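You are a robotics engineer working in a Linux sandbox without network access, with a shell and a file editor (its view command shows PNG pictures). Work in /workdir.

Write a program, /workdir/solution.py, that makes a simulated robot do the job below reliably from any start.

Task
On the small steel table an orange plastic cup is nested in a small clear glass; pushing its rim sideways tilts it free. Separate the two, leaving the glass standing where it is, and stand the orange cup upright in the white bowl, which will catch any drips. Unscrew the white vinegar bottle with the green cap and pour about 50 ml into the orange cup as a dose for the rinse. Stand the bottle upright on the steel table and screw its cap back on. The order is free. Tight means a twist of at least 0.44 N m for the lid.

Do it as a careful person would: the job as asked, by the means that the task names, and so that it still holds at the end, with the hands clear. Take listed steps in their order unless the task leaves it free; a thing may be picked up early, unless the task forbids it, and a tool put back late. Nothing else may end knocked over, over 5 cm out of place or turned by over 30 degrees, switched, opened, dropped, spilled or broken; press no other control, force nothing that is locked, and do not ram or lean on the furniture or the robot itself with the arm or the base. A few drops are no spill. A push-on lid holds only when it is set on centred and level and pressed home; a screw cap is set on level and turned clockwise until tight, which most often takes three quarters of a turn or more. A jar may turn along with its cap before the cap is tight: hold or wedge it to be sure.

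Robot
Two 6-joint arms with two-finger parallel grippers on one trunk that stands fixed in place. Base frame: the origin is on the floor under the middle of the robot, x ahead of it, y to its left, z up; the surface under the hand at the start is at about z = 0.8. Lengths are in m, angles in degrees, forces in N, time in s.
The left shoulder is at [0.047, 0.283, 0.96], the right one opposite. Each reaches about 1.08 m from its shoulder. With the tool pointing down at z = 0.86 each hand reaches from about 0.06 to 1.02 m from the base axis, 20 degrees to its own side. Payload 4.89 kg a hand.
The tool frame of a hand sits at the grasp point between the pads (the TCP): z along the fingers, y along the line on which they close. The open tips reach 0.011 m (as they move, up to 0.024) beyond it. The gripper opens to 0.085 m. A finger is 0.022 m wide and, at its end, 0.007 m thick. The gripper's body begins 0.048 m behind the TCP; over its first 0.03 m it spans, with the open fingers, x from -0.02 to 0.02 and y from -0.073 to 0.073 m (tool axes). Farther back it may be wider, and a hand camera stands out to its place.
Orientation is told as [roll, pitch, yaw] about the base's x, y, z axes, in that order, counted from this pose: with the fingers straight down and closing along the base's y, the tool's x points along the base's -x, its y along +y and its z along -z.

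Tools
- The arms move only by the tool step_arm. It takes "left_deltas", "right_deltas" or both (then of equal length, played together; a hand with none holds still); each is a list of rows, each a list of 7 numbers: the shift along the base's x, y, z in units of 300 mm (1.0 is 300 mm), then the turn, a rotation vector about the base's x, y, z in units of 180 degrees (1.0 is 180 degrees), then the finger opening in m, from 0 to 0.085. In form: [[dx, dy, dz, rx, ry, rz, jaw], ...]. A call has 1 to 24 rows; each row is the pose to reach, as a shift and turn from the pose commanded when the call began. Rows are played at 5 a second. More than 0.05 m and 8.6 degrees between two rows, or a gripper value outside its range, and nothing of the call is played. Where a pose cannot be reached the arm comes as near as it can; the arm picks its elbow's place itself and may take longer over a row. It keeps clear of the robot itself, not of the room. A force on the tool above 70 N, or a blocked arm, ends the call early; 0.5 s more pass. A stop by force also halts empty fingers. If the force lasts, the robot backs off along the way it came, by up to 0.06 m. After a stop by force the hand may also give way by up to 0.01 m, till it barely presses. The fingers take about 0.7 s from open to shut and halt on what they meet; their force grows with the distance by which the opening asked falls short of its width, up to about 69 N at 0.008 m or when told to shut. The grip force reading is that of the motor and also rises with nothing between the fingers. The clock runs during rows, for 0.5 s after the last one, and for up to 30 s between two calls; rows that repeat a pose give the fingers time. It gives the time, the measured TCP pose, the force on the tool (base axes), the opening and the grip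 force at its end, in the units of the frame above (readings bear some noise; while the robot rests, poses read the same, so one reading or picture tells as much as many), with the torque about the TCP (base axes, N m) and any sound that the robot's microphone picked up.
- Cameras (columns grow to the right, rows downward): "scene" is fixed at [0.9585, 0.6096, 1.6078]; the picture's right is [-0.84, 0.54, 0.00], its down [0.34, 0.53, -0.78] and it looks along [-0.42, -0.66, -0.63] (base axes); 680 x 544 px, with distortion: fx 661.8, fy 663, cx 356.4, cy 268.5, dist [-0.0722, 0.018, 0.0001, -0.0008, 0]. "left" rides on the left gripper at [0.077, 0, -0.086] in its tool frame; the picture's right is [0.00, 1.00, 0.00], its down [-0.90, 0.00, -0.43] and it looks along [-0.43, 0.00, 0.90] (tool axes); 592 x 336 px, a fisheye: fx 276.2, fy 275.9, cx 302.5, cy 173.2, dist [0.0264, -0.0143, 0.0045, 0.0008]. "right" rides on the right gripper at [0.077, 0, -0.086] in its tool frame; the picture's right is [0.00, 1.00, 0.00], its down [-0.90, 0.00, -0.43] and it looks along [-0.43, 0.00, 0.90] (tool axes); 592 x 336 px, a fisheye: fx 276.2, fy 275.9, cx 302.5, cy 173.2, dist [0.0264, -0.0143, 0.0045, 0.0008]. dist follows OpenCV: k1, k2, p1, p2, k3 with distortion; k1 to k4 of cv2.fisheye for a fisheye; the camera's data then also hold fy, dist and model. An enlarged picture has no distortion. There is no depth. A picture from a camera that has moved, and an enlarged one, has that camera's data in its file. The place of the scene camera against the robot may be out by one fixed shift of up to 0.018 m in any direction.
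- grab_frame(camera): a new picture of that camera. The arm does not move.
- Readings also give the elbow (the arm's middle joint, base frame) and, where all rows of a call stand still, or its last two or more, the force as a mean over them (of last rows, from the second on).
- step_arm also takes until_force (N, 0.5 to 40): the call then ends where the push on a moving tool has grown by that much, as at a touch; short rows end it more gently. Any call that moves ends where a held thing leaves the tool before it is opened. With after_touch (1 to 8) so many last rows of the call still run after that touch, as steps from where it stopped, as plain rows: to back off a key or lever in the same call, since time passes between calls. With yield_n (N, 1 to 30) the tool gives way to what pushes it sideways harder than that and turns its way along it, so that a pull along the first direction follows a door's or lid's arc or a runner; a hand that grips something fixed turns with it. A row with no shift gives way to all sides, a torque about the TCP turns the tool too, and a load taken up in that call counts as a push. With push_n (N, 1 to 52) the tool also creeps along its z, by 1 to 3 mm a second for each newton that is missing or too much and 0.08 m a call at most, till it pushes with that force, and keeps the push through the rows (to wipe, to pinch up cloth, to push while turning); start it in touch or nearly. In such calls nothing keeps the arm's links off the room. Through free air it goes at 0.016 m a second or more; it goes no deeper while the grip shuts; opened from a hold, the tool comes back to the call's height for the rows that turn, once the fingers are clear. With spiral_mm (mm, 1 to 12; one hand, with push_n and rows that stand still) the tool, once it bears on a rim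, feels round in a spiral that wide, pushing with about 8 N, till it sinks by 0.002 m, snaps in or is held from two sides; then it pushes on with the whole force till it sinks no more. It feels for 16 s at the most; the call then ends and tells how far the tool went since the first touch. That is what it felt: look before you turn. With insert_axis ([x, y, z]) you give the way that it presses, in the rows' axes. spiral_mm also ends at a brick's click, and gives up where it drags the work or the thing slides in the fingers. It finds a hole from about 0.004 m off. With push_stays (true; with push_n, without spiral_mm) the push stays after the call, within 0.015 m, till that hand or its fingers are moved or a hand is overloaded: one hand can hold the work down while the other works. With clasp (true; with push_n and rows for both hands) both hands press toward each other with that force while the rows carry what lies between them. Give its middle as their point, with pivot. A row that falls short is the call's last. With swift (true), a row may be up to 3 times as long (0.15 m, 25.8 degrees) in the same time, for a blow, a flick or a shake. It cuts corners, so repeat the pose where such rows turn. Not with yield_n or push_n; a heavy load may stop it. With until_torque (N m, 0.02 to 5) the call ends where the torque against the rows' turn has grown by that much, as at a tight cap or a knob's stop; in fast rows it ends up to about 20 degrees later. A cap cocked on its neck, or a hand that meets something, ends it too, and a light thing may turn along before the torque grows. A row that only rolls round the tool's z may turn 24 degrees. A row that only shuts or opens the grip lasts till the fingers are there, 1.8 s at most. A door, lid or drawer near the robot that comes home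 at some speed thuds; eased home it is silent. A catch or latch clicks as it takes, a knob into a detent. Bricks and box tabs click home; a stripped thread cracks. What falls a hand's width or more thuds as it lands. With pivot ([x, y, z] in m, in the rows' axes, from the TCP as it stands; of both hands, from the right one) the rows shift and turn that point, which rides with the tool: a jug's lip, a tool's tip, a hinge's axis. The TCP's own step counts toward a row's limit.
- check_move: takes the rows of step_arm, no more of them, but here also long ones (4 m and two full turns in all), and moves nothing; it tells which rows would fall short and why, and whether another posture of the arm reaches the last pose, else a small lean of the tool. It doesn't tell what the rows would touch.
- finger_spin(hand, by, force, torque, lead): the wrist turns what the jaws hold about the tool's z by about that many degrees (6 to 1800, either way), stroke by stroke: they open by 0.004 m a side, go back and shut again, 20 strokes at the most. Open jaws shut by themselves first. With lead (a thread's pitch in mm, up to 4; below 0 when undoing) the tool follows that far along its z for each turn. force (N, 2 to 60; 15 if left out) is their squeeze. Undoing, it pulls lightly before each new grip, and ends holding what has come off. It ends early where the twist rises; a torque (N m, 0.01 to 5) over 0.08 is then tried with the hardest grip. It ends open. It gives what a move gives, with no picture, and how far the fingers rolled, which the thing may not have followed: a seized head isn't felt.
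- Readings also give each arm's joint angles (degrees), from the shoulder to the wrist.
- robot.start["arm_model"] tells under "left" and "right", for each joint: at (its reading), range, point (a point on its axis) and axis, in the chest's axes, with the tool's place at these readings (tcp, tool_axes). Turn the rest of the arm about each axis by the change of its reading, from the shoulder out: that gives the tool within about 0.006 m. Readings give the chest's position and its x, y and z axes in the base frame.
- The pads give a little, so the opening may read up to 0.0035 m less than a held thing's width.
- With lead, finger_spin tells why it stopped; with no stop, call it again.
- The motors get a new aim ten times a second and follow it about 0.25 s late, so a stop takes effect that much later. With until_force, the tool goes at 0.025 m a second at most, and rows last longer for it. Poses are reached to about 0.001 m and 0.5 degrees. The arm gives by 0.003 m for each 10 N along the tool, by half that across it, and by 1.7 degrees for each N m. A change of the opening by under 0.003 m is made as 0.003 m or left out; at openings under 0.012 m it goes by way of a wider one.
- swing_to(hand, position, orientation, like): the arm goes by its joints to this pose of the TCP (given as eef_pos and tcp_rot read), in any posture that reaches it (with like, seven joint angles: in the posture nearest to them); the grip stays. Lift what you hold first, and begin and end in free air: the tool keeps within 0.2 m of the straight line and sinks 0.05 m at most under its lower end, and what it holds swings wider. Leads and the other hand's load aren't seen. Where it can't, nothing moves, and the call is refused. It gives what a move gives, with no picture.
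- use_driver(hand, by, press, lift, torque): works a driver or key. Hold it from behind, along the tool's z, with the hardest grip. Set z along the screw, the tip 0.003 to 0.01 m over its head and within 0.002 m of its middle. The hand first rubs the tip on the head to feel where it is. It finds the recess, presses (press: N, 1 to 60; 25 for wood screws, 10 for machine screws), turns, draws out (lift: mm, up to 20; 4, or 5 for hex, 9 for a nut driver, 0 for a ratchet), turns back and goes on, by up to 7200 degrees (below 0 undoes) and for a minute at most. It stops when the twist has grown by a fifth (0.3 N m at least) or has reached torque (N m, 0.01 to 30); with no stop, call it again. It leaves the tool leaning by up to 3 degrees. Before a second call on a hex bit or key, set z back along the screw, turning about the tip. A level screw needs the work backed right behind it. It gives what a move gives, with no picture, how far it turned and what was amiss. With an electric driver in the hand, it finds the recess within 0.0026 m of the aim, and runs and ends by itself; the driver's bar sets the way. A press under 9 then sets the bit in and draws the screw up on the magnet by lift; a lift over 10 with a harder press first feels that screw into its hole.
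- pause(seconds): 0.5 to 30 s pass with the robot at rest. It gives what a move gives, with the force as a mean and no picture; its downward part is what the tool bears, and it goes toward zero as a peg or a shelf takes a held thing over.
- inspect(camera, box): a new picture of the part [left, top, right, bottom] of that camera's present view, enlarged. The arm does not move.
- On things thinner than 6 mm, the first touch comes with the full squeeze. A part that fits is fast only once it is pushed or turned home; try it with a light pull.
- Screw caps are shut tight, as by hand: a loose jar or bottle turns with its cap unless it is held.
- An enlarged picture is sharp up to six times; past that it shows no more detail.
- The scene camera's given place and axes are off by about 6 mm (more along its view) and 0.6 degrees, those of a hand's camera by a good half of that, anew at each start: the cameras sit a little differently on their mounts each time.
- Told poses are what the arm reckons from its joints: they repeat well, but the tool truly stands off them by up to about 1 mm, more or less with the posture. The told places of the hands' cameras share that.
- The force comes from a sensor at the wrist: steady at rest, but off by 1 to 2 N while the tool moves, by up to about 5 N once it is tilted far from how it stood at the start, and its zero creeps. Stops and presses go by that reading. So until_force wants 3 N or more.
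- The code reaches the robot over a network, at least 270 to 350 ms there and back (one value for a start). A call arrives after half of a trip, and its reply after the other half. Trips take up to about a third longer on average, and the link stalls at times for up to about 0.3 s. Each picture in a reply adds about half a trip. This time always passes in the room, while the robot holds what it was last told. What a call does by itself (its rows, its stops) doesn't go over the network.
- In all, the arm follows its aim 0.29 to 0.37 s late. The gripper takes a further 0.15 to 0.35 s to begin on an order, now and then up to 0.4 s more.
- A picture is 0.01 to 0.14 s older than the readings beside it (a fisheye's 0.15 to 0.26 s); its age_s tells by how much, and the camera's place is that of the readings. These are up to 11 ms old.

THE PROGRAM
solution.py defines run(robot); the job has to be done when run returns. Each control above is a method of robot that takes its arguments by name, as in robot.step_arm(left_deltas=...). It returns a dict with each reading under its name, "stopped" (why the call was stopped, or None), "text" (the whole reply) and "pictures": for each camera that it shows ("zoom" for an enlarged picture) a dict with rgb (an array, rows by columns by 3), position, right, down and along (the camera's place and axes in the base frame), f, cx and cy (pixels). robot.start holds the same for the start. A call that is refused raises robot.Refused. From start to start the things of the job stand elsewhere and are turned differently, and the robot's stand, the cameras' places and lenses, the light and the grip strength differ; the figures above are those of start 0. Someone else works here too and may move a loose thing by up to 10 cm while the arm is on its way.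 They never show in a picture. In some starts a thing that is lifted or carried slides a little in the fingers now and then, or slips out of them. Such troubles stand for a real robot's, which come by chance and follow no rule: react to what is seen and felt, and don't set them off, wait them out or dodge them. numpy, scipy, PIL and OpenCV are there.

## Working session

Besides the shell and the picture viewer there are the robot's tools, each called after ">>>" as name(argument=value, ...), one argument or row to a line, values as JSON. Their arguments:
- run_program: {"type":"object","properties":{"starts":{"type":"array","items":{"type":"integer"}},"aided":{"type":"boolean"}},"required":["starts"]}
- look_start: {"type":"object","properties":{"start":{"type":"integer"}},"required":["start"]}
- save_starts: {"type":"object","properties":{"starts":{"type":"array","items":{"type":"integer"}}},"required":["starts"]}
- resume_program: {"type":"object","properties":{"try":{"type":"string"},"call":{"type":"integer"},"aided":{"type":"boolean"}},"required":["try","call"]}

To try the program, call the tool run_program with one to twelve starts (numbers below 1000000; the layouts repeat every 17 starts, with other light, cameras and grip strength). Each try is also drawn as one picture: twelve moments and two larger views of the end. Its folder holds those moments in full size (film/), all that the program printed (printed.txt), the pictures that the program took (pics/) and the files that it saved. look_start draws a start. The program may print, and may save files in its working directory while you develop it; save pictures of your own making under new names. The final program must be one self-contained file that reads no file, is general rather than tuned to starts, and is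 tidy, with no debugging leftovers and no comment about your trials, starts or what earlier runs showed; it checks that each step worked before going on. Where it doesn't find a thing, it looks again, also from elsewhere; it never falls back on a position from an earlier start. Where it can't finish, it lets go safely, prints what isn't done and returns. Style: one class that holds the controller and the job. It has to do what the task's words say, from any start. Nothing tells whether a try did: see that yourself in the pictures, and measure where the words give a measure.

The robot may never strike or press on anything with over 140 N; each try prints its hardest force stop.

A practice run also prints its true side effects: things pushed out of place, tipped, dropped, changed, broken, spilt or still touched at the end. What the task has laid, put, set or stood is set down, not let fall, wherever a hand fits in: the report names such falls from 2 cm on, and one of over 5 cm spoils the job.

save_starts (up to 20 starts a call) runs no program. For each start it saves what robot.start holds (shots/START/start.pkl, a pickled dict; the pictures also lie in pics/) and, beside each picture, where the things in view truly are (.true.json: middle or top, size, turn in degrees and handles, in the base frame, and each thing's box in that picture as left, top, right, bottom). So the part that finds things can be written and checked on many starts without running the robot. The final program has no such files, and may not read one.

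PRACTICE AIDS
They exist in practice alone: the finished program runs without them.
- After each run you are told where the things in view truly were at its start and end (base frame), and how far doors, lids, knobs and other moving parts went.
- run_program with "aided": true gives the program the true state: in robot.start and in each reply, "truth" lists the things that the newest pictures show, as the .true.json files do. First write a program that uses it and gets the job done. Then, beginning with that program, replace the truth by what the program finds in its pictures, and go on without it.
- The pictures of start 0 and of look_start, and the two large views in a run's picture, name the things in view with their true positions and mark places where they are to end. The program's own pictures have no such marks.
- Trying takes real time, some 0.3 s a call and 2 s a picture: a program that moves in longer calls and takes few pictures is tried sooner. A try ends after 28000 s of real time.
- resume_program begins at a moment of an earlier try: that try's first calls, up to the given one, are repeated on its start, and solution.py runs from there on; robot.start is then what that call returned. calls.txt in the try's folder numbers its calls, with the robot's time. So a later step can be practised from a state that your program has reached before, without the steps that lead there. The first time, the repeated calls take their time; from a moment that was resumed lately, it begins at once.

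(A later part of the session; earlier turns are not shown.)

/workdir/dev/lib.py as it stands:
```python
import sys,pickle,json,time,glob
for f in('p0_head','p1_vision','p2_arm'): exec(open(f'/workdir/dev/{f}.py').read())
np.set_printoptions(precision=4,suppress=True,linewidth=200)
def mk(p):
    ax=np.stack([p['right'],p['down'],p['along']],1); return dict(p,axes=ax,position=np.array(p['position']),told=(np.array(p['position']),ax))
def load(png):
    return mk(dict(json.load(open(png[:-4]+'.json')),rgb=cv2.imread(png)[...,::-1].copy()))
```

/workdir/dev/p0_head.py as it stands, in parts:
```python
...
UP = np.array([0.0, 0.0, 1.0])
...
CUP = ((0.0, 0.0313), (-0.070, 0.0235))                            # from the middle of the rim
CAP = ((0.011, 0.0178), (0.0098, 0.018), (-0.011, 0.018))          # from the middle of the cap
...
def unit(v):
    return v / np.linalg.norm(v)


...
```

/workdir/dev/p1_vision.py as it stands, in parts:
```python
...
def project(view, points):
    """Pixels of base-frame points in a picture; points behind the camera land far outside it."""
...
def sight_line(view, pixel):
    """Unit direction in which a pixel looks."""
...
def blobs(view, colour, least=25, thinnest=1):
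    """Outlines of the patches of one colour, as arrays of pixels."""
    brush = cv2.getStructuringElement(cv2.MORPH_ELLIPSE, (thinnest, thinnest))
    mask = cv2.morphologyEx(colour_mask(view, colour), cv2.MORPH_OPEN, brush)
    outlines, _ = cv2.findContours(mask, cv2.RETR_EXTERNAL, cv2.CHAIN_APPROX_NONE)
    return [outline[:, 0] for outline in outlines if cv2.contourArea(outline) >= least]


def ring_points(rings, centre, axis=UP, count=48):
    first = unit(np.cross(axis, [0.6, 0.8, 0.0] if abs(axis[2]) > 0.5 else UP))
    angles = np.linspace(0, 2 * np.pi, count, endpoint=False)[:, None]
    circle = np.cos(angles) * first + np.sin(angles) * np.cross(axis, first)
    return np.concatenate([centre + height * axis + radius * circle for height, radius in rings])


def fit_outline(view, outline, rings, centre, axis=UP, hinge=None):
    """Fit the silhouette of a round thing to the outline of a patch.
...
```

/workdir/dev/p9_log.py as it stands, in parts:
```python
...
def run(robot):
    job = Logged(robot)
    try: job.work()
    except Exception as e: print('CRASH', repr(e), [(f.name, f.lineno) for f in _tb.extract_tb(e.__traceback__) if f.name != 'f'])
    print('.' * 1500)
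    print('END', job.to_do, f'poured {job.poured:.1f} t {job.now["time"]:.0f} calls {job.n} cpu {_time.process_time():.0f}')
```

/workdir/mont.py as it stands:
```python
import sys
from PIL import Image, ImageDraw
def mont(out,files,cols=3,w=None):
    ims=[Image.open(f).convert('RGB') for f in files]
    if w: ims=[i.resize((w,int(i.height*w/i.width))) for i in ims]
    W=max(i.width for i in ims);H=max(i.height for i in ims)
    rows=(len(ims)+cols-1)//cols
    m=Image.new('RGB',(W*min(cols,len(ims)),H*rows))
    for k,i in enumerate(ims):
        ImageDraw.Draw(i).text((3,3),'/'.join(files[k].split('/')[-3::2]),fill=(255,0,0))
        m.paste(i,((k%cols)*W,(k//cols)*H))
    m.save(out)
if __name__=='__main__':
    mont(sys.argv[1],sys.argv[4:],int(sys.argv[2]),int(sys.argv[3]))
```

```bash
cd /workdir && sed -i "s/    print('.' \* 1500)/    print('.' * 10)/" dev/p9_log.py; for s in 0 1 2 3; do echo == $s; grep 'hold\|stop:\|spin' runs/015_start$s/printed.txt | cut -c1-230; done; for s in 0 1 2 3; do ls runs/015_start$s/pics/*.png | tail -5 | sed -n '1p;5p'; done > /tmp/l.txt; python3 mont.py /tmp/m.png 4 450 $(cat /tmp/l.txt)
```

```text
== 0
[23 43 r76]     hold cup False w 0.0612 [-0.5 -0.2 -2.2] [ 0.  0. -1.] tilt 0.0 err [ 0.4 -0.4  0. ] true tilt 0 true in tool [ 0.1 -0.  32.8]
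[27 50 r93]     hold cup False w 0.0612 [-0.5 -0.2 -2.2] [ 0.  0. -1.] tilt 0.1 err [ 0.3 -0.7  0.3] true tilt 0 true in tool [ 0.1  0.3 33.1]
[31 56 r107]    hold cup False w 0.0607 [-0.5 -0.2 -2.2] [ 0.  0. -1.] tilt 0.2 err [0.7 0.  0.2] true tilt 0 true in tool [-0.  -0.7 33. ]
[33 63 r119]    stop: stopped in row 18 (left hand): the force on the tool changed by as much as was asked; the commanded pose now lies on the row's line, as far along as t | heard: None
[34 63 r122]    hold cup False w 0.0607 [-0.5 -0.2 -2.2] [ 0.  0. -1.] tilt 0.1 err [ 0.1 -0.5 -0. ] true tilt 0 true in tool [-0.1  0.1 32.8]
[57 135 r245]    stop: it has come off its thread and is still held | heard: None
[57 135 r245]     finger_spin {'time': 135.2, 'fingers rolled': -340.0, 'strokes': 3} [0.592, 0.0326, 1.0204] 0.0352 [0.593, 0.033, 1.008] | rolled -340.0
[58 135 r249]    hold cap False w 0.0352 [ 0. -0. 12.] [-0.003  0.003 -1.   ] tilt 0.0 err [-1.  -0.4  0.4] true tilt 0 true in tool [ 1.  -0.5 12.4]
[59 135 r252]    hold bottle True w 0.0651 [-109.9    0.1    8.8] [ 0.996  0.001 -0.084] tilt 0.0 err [-0.6 -0.8  0. ] true tilt 0 true in tool [-6.3 -0.5  0.8]
[61 140 r263]    hold cap True w 0.0352 [ 0. -0. 12.] [-0.003  0.003 -1.   ] tilt 0.1 err [-0.3 -0.4  0.1] true tilt 0 true in tool [ 0.4 -0.4 12.1]
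[62 140 r266]    hold bottle True w 0.0651 [-109.7    0.1   10.3] [ 0.996  0.001 -0.092] tilt 0.5 err [ 0.1 -0.7  0.1] true tilt 0 true in tool [-6.3 -0.5  0.8]
[67 152 r296]     hold bottle True w 0.0651 [-110.     0.4   10.4] [ 0.996  0.001 -0.093] tilt 0.5 err [ 0.  -0.5  0.5] true tilt 0 true in tool [-6.9 -0.1  0.8]
[69 156 r307]     hold bottle True w 0.0651 [-109.5    0.3   12.1] [ 0.995  0.001 -0.1  ] tilt 0.6 err [ 0.8 -0.3 -0.3] true tilt 0 true in tool [-5.8 -0.1  0.9]
[73 166 r332]    hold bottle True w 0.0651 [-109.     0.8   11.6] [ 0.995  0.001 -0.101] tilt 43.7 err [ 0.9 -0.9  0.1] true tilt 44 true in tool [-5.2  0.   0.2]
== 1
[23 44 r78]     hold cup False w 0.0611 [ 3.1 -0.2 -1.7] [ 0.003 -0.003 -1.   ] tilt 0.0 err [-3.9  2.2  0. ] true tilt 0 true in tool [-1.6  0.  33.3]
[27 52 r95]     hold cup False w 0.0611 [ 3.1 -0.2 -1.7] [ 0.003 -0.003 -1.   ] tilt 0.1 err [-4.5  2.5 -0.1] true tilt 0 true in tool [-2.2  0.1 33.2]
[31 56 r108]    hold cup False w 0.0608 [ 3.1 -0.2 -1.7] [ 0.003 -0.003 -1.   ] tilt 0.1 err [-3.3  3.3  0.1] true tilt 0 true in tool [-1.7 -0.  33.4]
[33 64 r120]    stop: stopped in row 18 (left hand): the force on the tool changed by as much as was asked; the commanded pose now lies on the row's line, as far along as t | heard: None
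[34 64 r122]    hold cup False w 0.0608 [ 3.1 -0.2 -1.7] [ 0.003 -0.003 -1.   ] tilt 0.2 err [-3.2  3.5 -0.3] true tilt 0 true in tool [-1.7 -0.3 33. ]
[54 128 r234]    stop: it has come off its thread and is still held | heard: None
[54 128 r234]     finger_spin {'time': 127.7, 'fingers rolled': -330.0, 'strokes': 3} [0.3153, 0.1627, 1.0203] 0.0347 [0.316, 0.163, 1.008] | rolled -330.0
[55 128 r237]    hold cap False w 0.0347 [ 0.   0.1 12. ] [-0.002 -0.005 -1.   ] tilt 0.0 err [-0.7 -0.3  0.3] true tilt 0 true in tool [ 0.8  0.2 12.3]
[56 128 r240]    hold bottle True w 0.0648 [-109.9    1.     9.8] [ 0.996 -0.002 -0.085] tilt 0.2 err [-0.5  0.8 -0.1] true tilt 0 true in tool [-6.1  0.1  1.5]
[58 132 r252]    hold cap False w 0.0347 [ 0.   0.1 12. ] [-0.002 -0.005 -1.   ] tilt 0.0 err [ 0.2 -0.1  0.5] true tilt 0 true in tool [-0.1 -0.1 12.5]
[59 132 r255]    hold bottle True w 0.0648 [-109.1    1.3   14.1] [ 0.993 -0.002 -0.114] tilt 1.8 err [-1.2 -0.2  0.3] true tilt 0 true in tool [-6.1  0.   1.6]
[64 145 r291]     hold bottle True w 0.0648 [-109.1    1.2   12.3] [ 0.994 -0.002 -0.108] tilt 1.3 err [0.2 0.9 0.5] true tilt 0 true in tool [-6.   0.9  2. ]
[66 150 r304]     hold bottle True w 0.0648 [-108.9    1.5   15. ] [ 0.992 -0.002 -0.129] tilt 1.6 err [-0.5  0.7  0.2] true tilt 1 true in tool [-5.9  0.5  2.1]
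[70 160 r331]    hold bottle True w 0.0639 [-107.1    1.9   24.3] [ 0.981 -0.002 -0.193] tilt 41.7 err [-2.2 -3.4 -0.6] true tilt 45 true in tool [-6.4  0.7  0.5]
== 2
[24 48 r80]     hold cup False w 0.0612 [-2.9 -0.8 -2.1] [-0.002 -0.    -1.   ] tilt 0.0 err [ 5.6 -7.3  0. ] true tilt 0 true in tool [ 6.2  0.4 32.9]
[28 55 r98]     hold cup False w 0.0612 [-2.9 -0.8 -2.1] [-0.002 -0.    -1.   ] tilt 0.1 err [ 6.2 -6.7 -0.1] true tilt 0 true in tool [ 6.2 -0.5 32.8]
[32 60 r112]    hold cup False w 0.0612 [-2.9 -0.8 -2.1] [-0.002 -0.    -1.   ] tilt 0.1 err [ 3.7 -8.7  0.1] true tilt 0 true in tool [ 6.5  0.3 33. ]
[34 68 r124]    stop: stopped in row 18 (left hand): the force on the tool changed by as much as was asked; the commanded pose now lies on the row's line, as far along as t | heard: None
[35 68 r126]    hold cup False w 0.0609 [-2.9 -0.8 -2.1] [-0.002 -0.    -1.   ] tilt 0.1 err [ 4.5 -8.4  0. ] true tilt 0 true in tool [ 6.6 -0.5 32.9]
[58 141 r247]    stop: it has come off its thread and is still held | heard: None
[58 141 r247]     finger_spin {'time': 140.7, 'fingers rolled': -340.0, 'strokes': 3} [0.361, -0.1099, 1.0202] 0.0357 [0.361, -0.11, 1.008] | rolled -340.0
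[59 141 r251]    hold cap False w 0.0357 [-0.  0. 12.] [ 0.003 -0.003 -1.   ] tilt 0.0 err [0.  0.1 0.2] true tilt 0 true in tool [-0.   0.1 12.2]
[60 141 r254]    hold bottle True w 0.0641 [-109.5    0.9    9.6] [ 0.996 -0.    -0.085] tilt 0.1 err [-0.5 -0.3 -0.1] true tilt 0 true in tool [-5.8  0.3  0.7]
[62 145 r265]    hold cap True w 0.0357 [-0.  0. 12.] [ 0.003 -0.003 -1.   ] tilt 0.0 err [-0.2  0.1 -0.5] true tilt 0 true in tool [ 0.2  0.1 11.5]
[63 145 r268]    hold bottle True w 0.0641 [-109.6    0.9    8.9] [ 0.997 -0.    -0.082] tilt 0.3 err [-0.7 -0.1 -0.1] true tilt 0 true in tool [-5.8  0.3  0.7]
[68 157 r296]     hold bottle True w 0.0641 [-109.8    0.9    9.1] [ 0.996 -0.    -0.084] tilt 0.2 err [-0.8  0.1 -0.2] true tilt 0 true in tool [-5.9  0.3  0.9]
[70 163 r310]     hold bottle True w 0.0641 [-109.2    1.1   11.7] [ 0.995 -0.    -0.102] tilt 0.9 err [-0.4 -0.5  0.3] true tilt 0 true in tool [-6.   0.5  1.2]
[74 172 r333]    hold bottle True w 0.0641 [-109.7    0.1    9.6] [ 0.996 -0.    -0.089] tilt 44.3 err [-0.5  0.4  0.1] true tilt 44 true in tool [-5.8  0.3  0.9]
== 3
[24 45 r80]     hold cup False w 0.0608 [-0.2 -0.1 -2.2] [ 0.002  0.002 -1.   ] tilt 0.0 err [ 1.1 -1.7  0. ] true tilt 0 true in tool [ 1.6  0.2 32.8]
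[28 53 r97]     hold cup False w 0.0608 [-0.2 -0.1 -2.2] [ 0.002  0.002 -1.   ] tilt 0.2 err [ 1.  -1.1  0.3] true tilt 0 true in tool [ 1.2 -0.1 33.1]
[35 61 r118]    hold cup False w 0.0608 [-0.2 -0.1 -2.2] [ 0.002  0.002 -1.   ] tilt 0.2 err [ 1.7 -1.2  0. ] true tilt 0 true in tool [ 1.8  0.1 32.8]
[37 68 r128]    stop: stopped in row 18 (right hand): the force on the tool changed by as much as was asked; the commanded pose now lies on the row's line, as far along as  | heard: None
[38 68 r131]    hold cup False w 0.0608 [-0.2 -0.1 -2.2] [ 0.002  0.002 -1.   ] tilt 0.1 err [ 1.1 -1.   0.1] true tilt 0 true in tool [ 1.2  0.1 32.9]
[62 141 r259]    stop: it has come off its thread and is still held | heard: None
[62 141 r259]     finger_spin {'time': 141.1, 'fingers rolled': -330.0, 'strokes': 3} [0.4386, 0.0328, 1.0207] 0.0353 [0.438, 0.033, 1.009] | rolled -330.0
  s.say('  hold', name, r, f'w {s.width(hand):.4f}', np.round(o * 1000, 1), np.round(a, 3), f'tilt {np.degrees(np.arccos((R@a)[2])):.1f}',
[63 141 r263]    hold cap False w 0.0353 [-0.1  0.1 12. ] [ 0.005 -0.009 -1.   ] tilt nan err [ 0.6 -0.2 -0.3] true tilt 1 true in tool [-0.6 -0.2 11.7]
[64 141 r267]    hold bottle True w 0.0648 [-110.     2.4    9.7] [ 0.996 -0.003 -0.087] tilt 0.3 err [ 0.8 -1.3 -0.1] true tilt 0 true in tool [-6.4  1.  -0.4]
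[66 146 r277]    hold cap True w 0.0353 [-0.1  0.1 12. ] [ 0.005 -0.009 -1.   ] tilt nan err [ 0.6 -0.4  0. ] true tilt 0 true in tool [-0.6 -0.4 12. ]
[67 146 r280]    hold bottle True w 0.0648 [-108.8    2.3   15.1] [ 0.992 -0.003 -0.125] tilt 2.2 err [ 2.4 -1.4  0.5] true tilt 0 true in tool [-6.4  1.  -0.5]
[72 158 r308]     hold bottle True w 0.0648 [-109.1    2.2   15. ] [ 0.992 -0.003 -0.123] tilt 2.1 err [ 2.6 -2.2  0.2] true tilt 0 true in tool [-6.4  0.1 -0.7]
[74 161 r318]     hold bottle True w 0.0648 [-108.6    2.2   15.3] [ 0.992 -0.003 -0.128] tilt 0.4 err [ 2.1 -2.2  0.8] true tilt 2 true in tool [-6.6  0.  -0.3]
[78 171 r342]    hold bottle True w 0.0648 [-108.2    2.5   16.3] [ 0.991 -0.003 -0.135] tilt 43.7 err [ 3.  -1.1  0.3] true tilt 44 true in tool [-6.1  1.2 -0.6]
```

View /tmp/m.png

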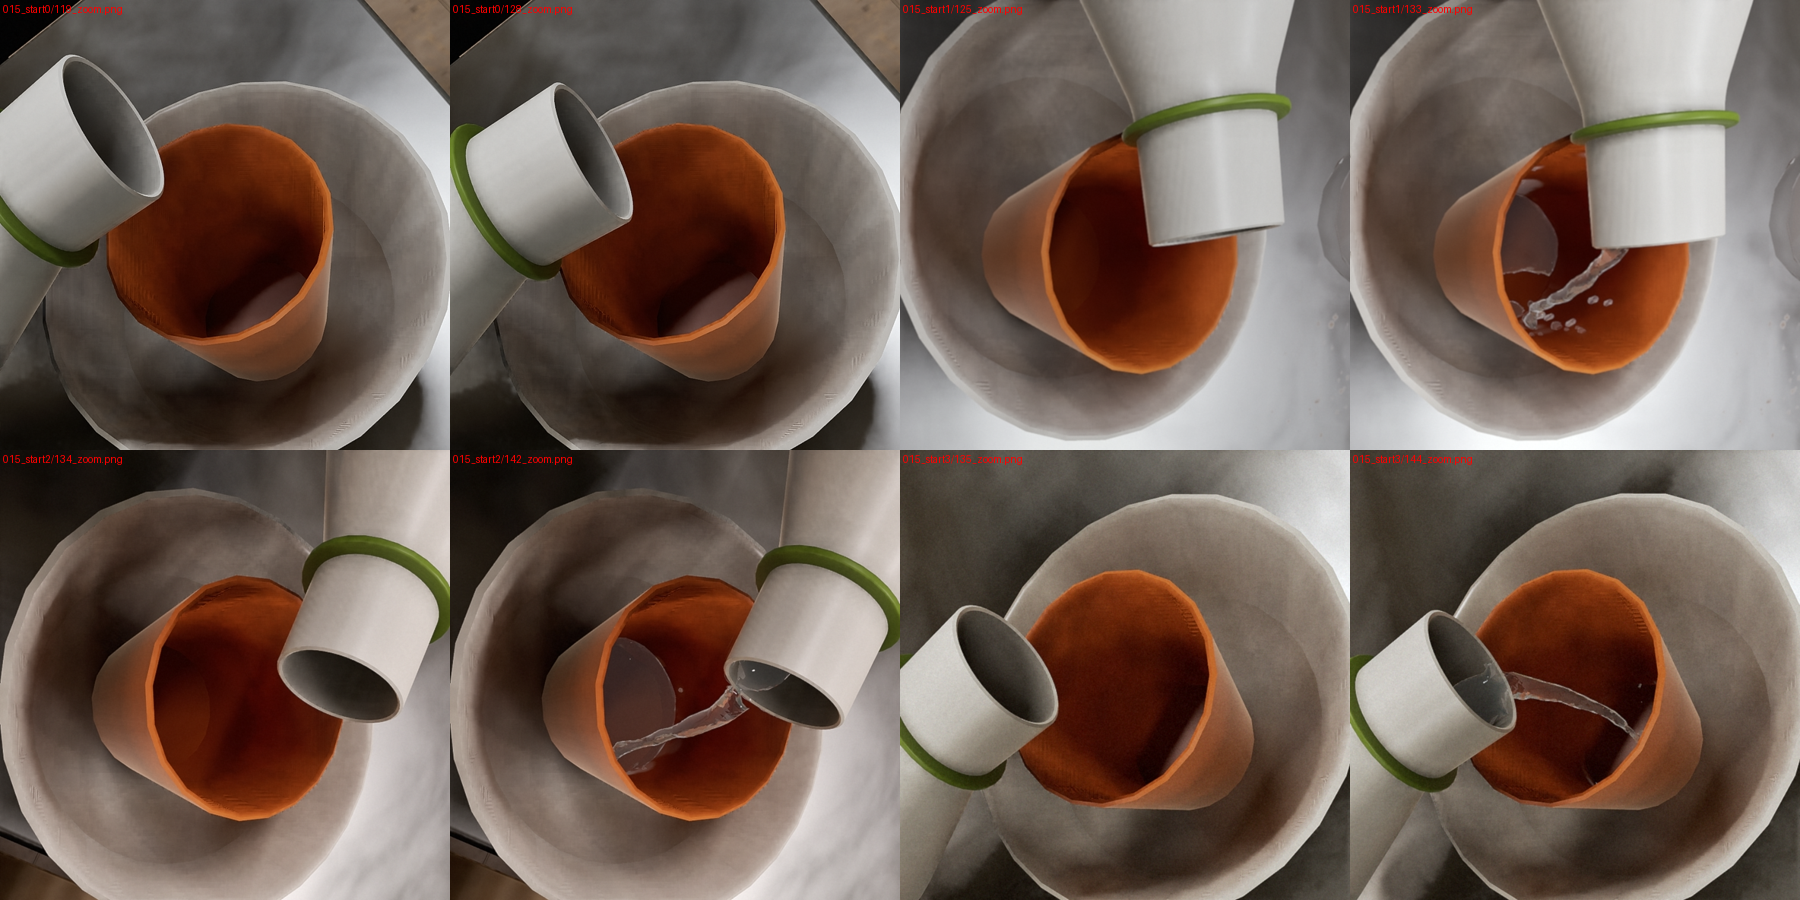

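```bash
cd /workdir && grep 'see cup' runs/015_start2/printed.txt | head -6; cat >> dev/lib.py <<'EOF'
def dump(f):
    d=pickle.load(open(f,'rb')); d['view']['rgb']=cv2.imdecode(d['view']['rgb'],1); return d
EOF
cat > /tmp/t3.py <<'EOF'
exec(open('/workdir/dev/lib.py').read())
k=0
for f in sorted(glob.glob('/workdir/runs/015*/d*_cap.pkl')):
    d=dump(f); v=d['view']; p,R=d['pose']; t=np.array(d['truth']['cap']['centre'])
    im=v['rgb'].copy(); res=[]
    for o in blobs(v,'green',15000,9):
        im[o[:,1],o[:,0]]=(255,0,255)
        c,a,b=fit_outline(v,o,CAP,p+R@d['held'][0],R@d['held'][1],R[:,1]); res.append((np.round((c-p)@R*1000,1),np.round(a@R,3),round(b,2)))
    for q in project(v,ring_points(CAP,p+R@np.array([((t-p)@R)[0],0,((t-p)@R)[2]]),UP,90)): cv2.circle(im,(int(round(q[0])),int(round(q[1]))),0,(0,255,255))
    print(f[-26:],np.round((t-p)@R*1000,1),res); cv2.imwrite(f'/tmp/c{k}.png',im[...,::-1]); k+=1
EOF
python3 /tmp/t3.py; python3 mont.py /tmp/m.png 3 592 /tmp/c[012357].png
```

```text
[16 32 r51]    see cup scene None [0.736 0.003 0.878] sc 0.92 dz 0.0 err [-4.  1.]
[18 38 r61]     see cup left 0.02 [ 0.743  -0.0022  0.878 ] sc 0.57 dz 0.0 err [ 3.  -4.2]
[20 41 r67]     see cup left 0.02 [ 0.7443 -0.0031  0.878 ] sc 0.48 dz 0.0 err [ 4.3 -5.1]
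[22 45 r74]     see cup left 0.02 [ 0.7456 -0.0053  0.878 ] sc 0.34 dz 0.0 err [ 5.6 -7.3]
[38 73 r135]    see cup left 0.02 [ 0.5903 -0.1678  0.874 ] sc 0.65 dz 0.0 err [ 2.3 -4.8]
[39 73 r137]    see cup scene None none
ns/015_start0/d058_cap.pkl [ 1.  -0.5 12.4] [(array([10.7, -2.1,  1.9]), array([-0.061,  0.003, -0.998]), 0.45)]
ns/015_start0/d061_cap.pkl [ 0.4 -0.4 12.1] [(array([-0.9,  0.7, 13.5]), array([ 0.063,  0.003, -0.998]), 0.94)]
ns/015_start1/d055_cap.pkl [ 0.8  0.2 12.3] [(array([10.7, -1.4,  4.5]), array([ 0.156, -0.005, -0.988]), 0.47)]
ns/015_start1/d058_cap.pkl [-0.1 -0.1 12.5] [(array([ 1.4, -1.6, 10.9]), array([-0.162, -0.005, -0.987]), 0.48)]
ns/015_start2/d059_cap.pkl [-0.   0.1 12.2] [(array([11.3, -0.2,  2.2]), array([ 0.241, -0.003, -0.971]), 0.57)]
ns/015_start2/d062_cap.pkl [ 0.2  0.1 11.5] [(array([-2.4, -0.6, 13.4]), array([ 0.049, -0.003, -0.999]), 0.9)]
ns/015_start3/d063_cap.pkl [-0.6 -0.2 11.7] [(array([10.5,  0.1,  1.9]), array([ 0.102, -0.009, -0.995]), 0.47)]
ns/015_start3/d066_cap.pkl [-0.6 -0.4 12. ] [(array([ 1.7, -0.8,  7.6]), array([-0.208, -0.009, -0.978]), 0.63)]
```

View /tmp/m.png

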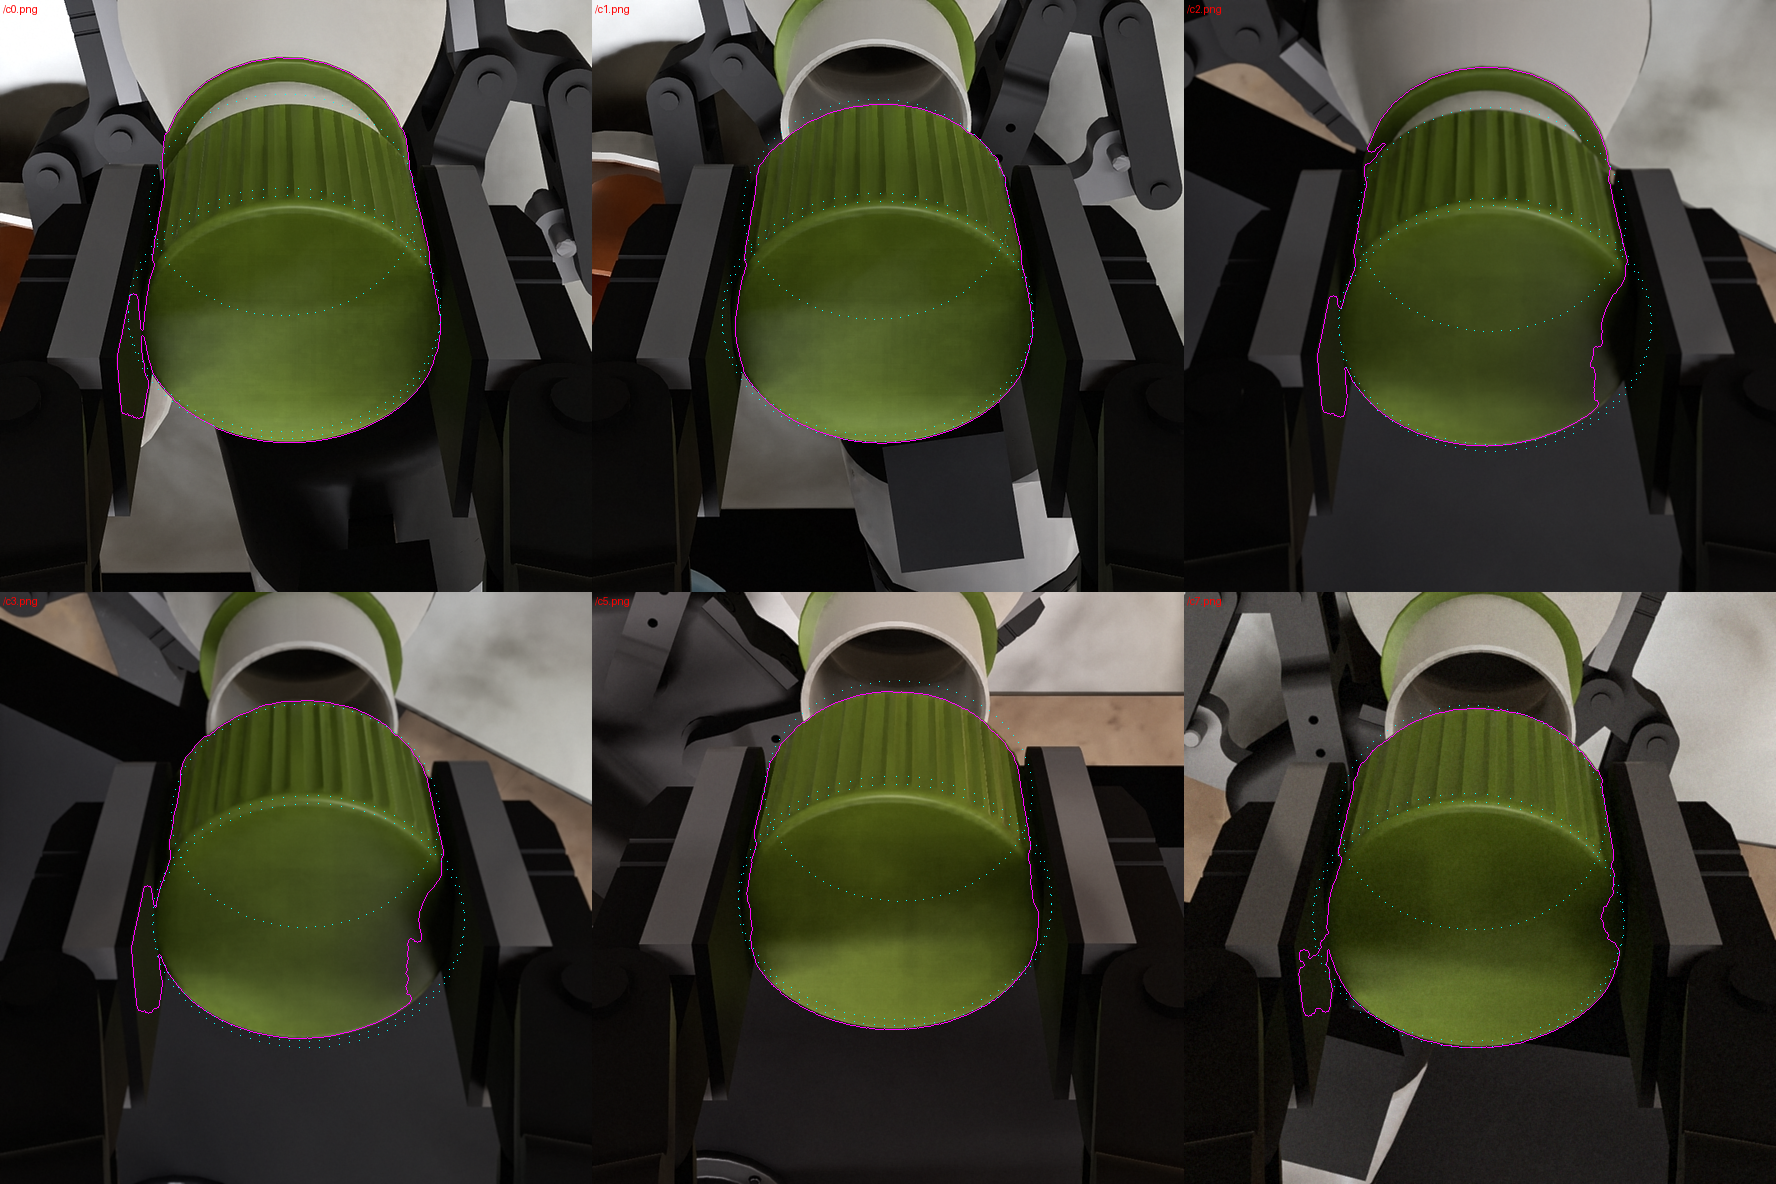

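```bash
cd /workdir && cat > /tmp/t3.py <<'EOF'
exec(open('/workdir/dev/lib.py').read())
k=0
for f in sorted(glob.glob('/workdir/runs/015*/d*_cap.pkl'))[1::2]:
    d=dump(f); v=d['view']; p,R=d['pose']; t=np.array(d['truth']['cap']['centre'])
    res=[]
    c0=p+R@d['held'][0]; u=project(v,c0)[0]; half=0.012*v['f']/((c0-v['position'])@v['axes'][:,2])
    for o in blobs(v,'green',15000,9):
        o=o[np.abs(o[:,0]-u)<half]
        for hinge in (None,R[:,1]):
            c,a,b=fit_outline(v,o,CAP,c0,R@d['held'][1],hinge); res.append((np.round((c-p)@R*1000,1),np.round(a@R,3),round(b,2)))
    print(f[-26:],np.round((t-p)@R*1000,1),res)
print('cup')
for f in sorted(glob.glob('/workdir/runs/015*/d*_cup.pkl')):
    d=dump(f); v=d['view']; p,R=d['pose']; t=np.array(d['truth']['cup']['centre'])+0.035*UP
    res=[]; im=v['rgb'].copy()
    c0=p+R@d['held'][0]
    for o in blobs(v,'orange',15000,9):
        im[o[:,1],o[:,0]]=(255,0,255)
        for hinge in (None,R[:,1]):
            c,a,b=fit_outline(v,o,CUP,c0,R@d['held'][1],hinge); res.append((np.round((c-p)@R*1000,1),np.round(a@R,3),round(b,2)))
    print(f[-26:],np.round((t-p)@R*1000,1),res); cv2.imwrite(f'/tmp/c{k:02d}.png',im[...,::-1]); k+=1
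print('bottle')
for f in sorted(glob.glob('/workdir/runs/015*/d*_bottle.pkl')):
    d=dump(f); v=d['view']; p,R=d['pose']; res=[]
    for o in blobs(v,'green',2000,9):
        ends=[o[np.abs(o[:,0]-e)<=2] for e in (o[:,0].min(),o[:,0].max())]
        a,b=(sight_line(v,(e,q[:,1].mean())) for e,q in zip((o[:,0].min()-.5,o[:,0].max()+.5),ends))
        c=v['position']+unit(a+b)*0.0179/(np.linalg.norm(a-b)/2); res.append(np.round((c-p)@R*1000,1))
    print(f[-26:],res)
EOF
python3 /tmp/t3.py; python3 mont.py /tmp/m.png 4 440 /tmp/c0?.png /tmp/c1?.png
```

```text
ns/015_start0/d061_cap.pkl [ 0.4 -0.4 12.1] [(array([-0.7,  0.7, 12.9]), array([-0.003,  0.003, -1.   ]), 0.57), (array([-0.8,  0.7, 13.1]), array([ 0.022,  0.003, -1.   ]), 0.58)]
ns/015_start1/d058_cap.pkl [-0.1 -0.1 12.5] [(array([-0.4, -0.5, 14.2]), array([-0.002, -0.005, -1.   ]), 0.57), (array([-0.4, -0.4, 14.4]), array([ 0.035, -0.005, -0.999]), 0.59)]
ns/015_start2/d062_cap.pkl [ 0.2  0.1 11.5] [(array([-2.1, -0.5, 12.9]), array([ 0.003, -0.003, -1.   ]), 0.57), (array([-2.2, -0.5, 13.1]), array([ 0.027, -0.003, -1.   ]), 0.58)]
ns/015_start3/d066_cap.pkl [-0.6 -0.4 12. ] [(array([-1.2,  0.9, 12.5]), array([ 0.005, -0.009, -1.   ]), 0.58), (array([-1.2,  0.9, 12.6]), array([ 0.02 , -0.009, -1.   ]), 0.58)]
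cup
ns/015_start0/d023_cup.pkl [ 0.1 -0.  -2.2] [(array([-0.8,  0.5, -2.8]), array([ 0.,  0., -1.]), 0.54), (array([ 2.5,  0.4, -1.6]), array([ 0.143, -0.   , -0.99 ]), 0.63)]
ns/015_start0/d027_cup.pkl [ 0.1  0.3 -1.9] [(array([ 1.6,  0.6, -4.1]), array([-0., -0., -1.]), 0.73), (array([ 2.2,  0.6, -4.1]), array([ 0.014,  0.   , -1.   ]), 0.78)]
ns/015_start0/d031_cup.pkl [ 0.1 -0.8 -2. ] [(array([ 0.4,  0.5, -3.3]), array([-0.,  0., -1.]), 0.57), (array([ 1.9,  0.5, -2.9]), array([ 0.058, -0.   , -0.998]), 0.66)]
ns/015_start0/d034_cup.pkl [ 0.  -0.  -2.2] [(array([ 0.5,  0.5, -3.5]), array([ 0.,  0., -1.]), 0.55), (array([3.6, 0. , 1.3]), array([ 0.3  , -0.   , -0.954]), 0.34)]
ns/015_start1/d023_cup.pkl [-1.4 -0.1 -1.7] [(array([-6.7, -2.2,  5.5]), array([ 0.003, -0.003, -1.   ]), 0.59), (array([-3.8, -2.2,  6.2]), array([ 0.124, -0.003, -0.992]), 0.75)]
ns/015_start1/d027_cup.pkl [-2.   0.  -1.8] [(array([-5. , -1.9,  4.9]), array([ 0.003, -0.003, -1.   ]), 0.93), (array([-4.5, -1.9,  4.8]), array([ 0.015, -0.003, -1.   ]), 0.93)]
ns/015_start1/d031_cup.pkl [-1.6 -0.2 -1.6] [(array([-5.4, -2.3,  5.2]), array([ 0.003, -0.003, -1.   ]), 0.59), (array([-3.8, -2.3,  5.7]), array([ 0.073, -0.003, -0.997]), 0.67)]
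ns/015_start1/d034_cup.pkl [-1.6 -0.5 -2. ] [(array([-5.4, -2.1,  4.8]), array([ 0.003, -0.003, -1.   ]), 0.6), (array([-2.7, -2.6,  8.8]), array([ 0.251, -0.003, -0.968]), 0.52)]
ns/015_start2/d024_cup.pkl [ 6.1  0.4 -2.1] [(array([ 2.7, -0.3, -6.2]), array([-0.002, -0.   , -1.   ]), 0.63), (array([ 4.1, -0.3, -4.9]), array([ 0.094,  0.   , -0.996]), 0.75)]
ns/015_start2/d028_cup.pkl [ 6.2 -0.4 -2.2] [(array([ 3.2, -0.4, -6.2]), array([-0.002, -0.   , -1.   ]), 0.94), (array([ 3.2, -0.4, -6.2]), array([-0.001, -0.   , -1.   ]), 0.94)]
ns/015_start2/d032_cup.pkl [ 6.4  0.3 -2. ] [(array([ 3.1, -0.1, -5.9]), array([-0.002, -0.   , -1.   ]), 0.75), (array([ 3.6, -0.3, -5.5]), array([ 0.025,  0.   , -1.   ]), 0.7)]
ns/015_start2/d035_cup.pkl [ 6.6 -0.6 -2.1] [(array([ 2.8, -0.3, -5.8]), array([-0.002, -0.   , -1.   ]), 0.6), (array([ 2.9, -0.2, -4.6]), array([ 0.051,  0.   , -0.999]), 0.49)]
ns/015_start3/d024_cup.pkl [ 1.7  0.3 -2.2] [(array([-0.6, -0.1, -2.2]), array([ 0.002,  0.002, -1.   ]), 0.58), (array([ 0.8, -0.1, -1.3]), array([ 0.089,  0.002, -0.996]), 0.82)]
ns/015_start3/d028_cup.pkl [ 1.4 -0.1 -1.9] [(array([-0.2, -0.6, -2.4]), array([ 0.002,  0.002, -1.   ]), 0.91), (array([ 0.2, -0.6, -2.4]), array([ 0.013,  0.002, -1.   ]), 0.92)]
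ns/015_start3/d035_cup.pkl [ 1.7  0.2 -2.2] [(array([-0.3, -0.5, -1.5]), array([ 0.002,  0.002, -1.   ]), 0.6), (array([ 0.8, -0.5, -0.8]), array([ 0.067,  0.002, -0.998]), 0.76)]
ns/015_start3/d038_cup.pkl [ 1.2  0.2 -2.1] [(array([-0.9, -0.5, -1.8]), array([ 0.002,  0.002, -1.   ]), 0.58), (array([ 0.4, -0.5, -1.1]), array([ 0.071,  0.002, -0.997]), 0.72)]
bottle
015_start0/d059_bottle.pkl [array([77.2,  0. , -8.8]), array([99.7, -0.7, -7.5])]
015_start0/d062_bottle.pkl [array([77.3,  0. , -8.7])]
015_start0/d067_bottle.pkl [array([77. ,  0.3, -9. ])]
015_start0/d069_bottle.pkl [array([77.2,  0.2, -8.5])]
015_start0/d073_bottle.pkl [array([77.8,  0.7, -9.2])]
015_start1/d056_bottle.pkl [array([72.6, -1.8,  3.7]), array([110.8, -11.1,  35.9])]
015_start1/d059_bottle.pkl [array([72.8, -1.6,  2.4])]
015_start1/d064_bottle.pkl [array([73. , -1.6,  1.9])]
015_start1/d066_bottle.pkl [array([72.6, -1.4,  0.5])]
015_start1/d070_bottle.pkl [array([72.6, -1. , -2.3]), array([ 96.7, -52.6,  94.9])]
015_start2/d060_bottle.pkl [array([72.6,  0.6, -9.5]), array([106.7,  14.1,  32.1])]
015_start2/d063_bottle.pkl [array([72.5,  0.6, -9.5])]
015_start2/d068_bottle.pkl [array([72.3,  0.5, -9.8])]
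015_start2/d070_bottle.pkl [array([ 72.2,   0.7, -10.6])]
015_start2/d074_bottle.pkl [array([ 72.4,  -0.3, -10.1])]
015_start3/d064_bottle.pkl [array([77.8, -0.2, -3.9]), array([102.6,   2.6,   2.7])]
015_start3/d067_bottle.pkl [array([78.2, -0.3, -5.6])]
015_start3/d072_bottle.pkl [array([77.9, -0.4, -5.3])]
015_start3/d074_bottle.pkl [array([78.3, -0.4, -5.9])]
015_start3/d078_bottle.pkl [array([ 49.8,  71. , 109.5]), array([78.5, -0.1, -6.2])]
```

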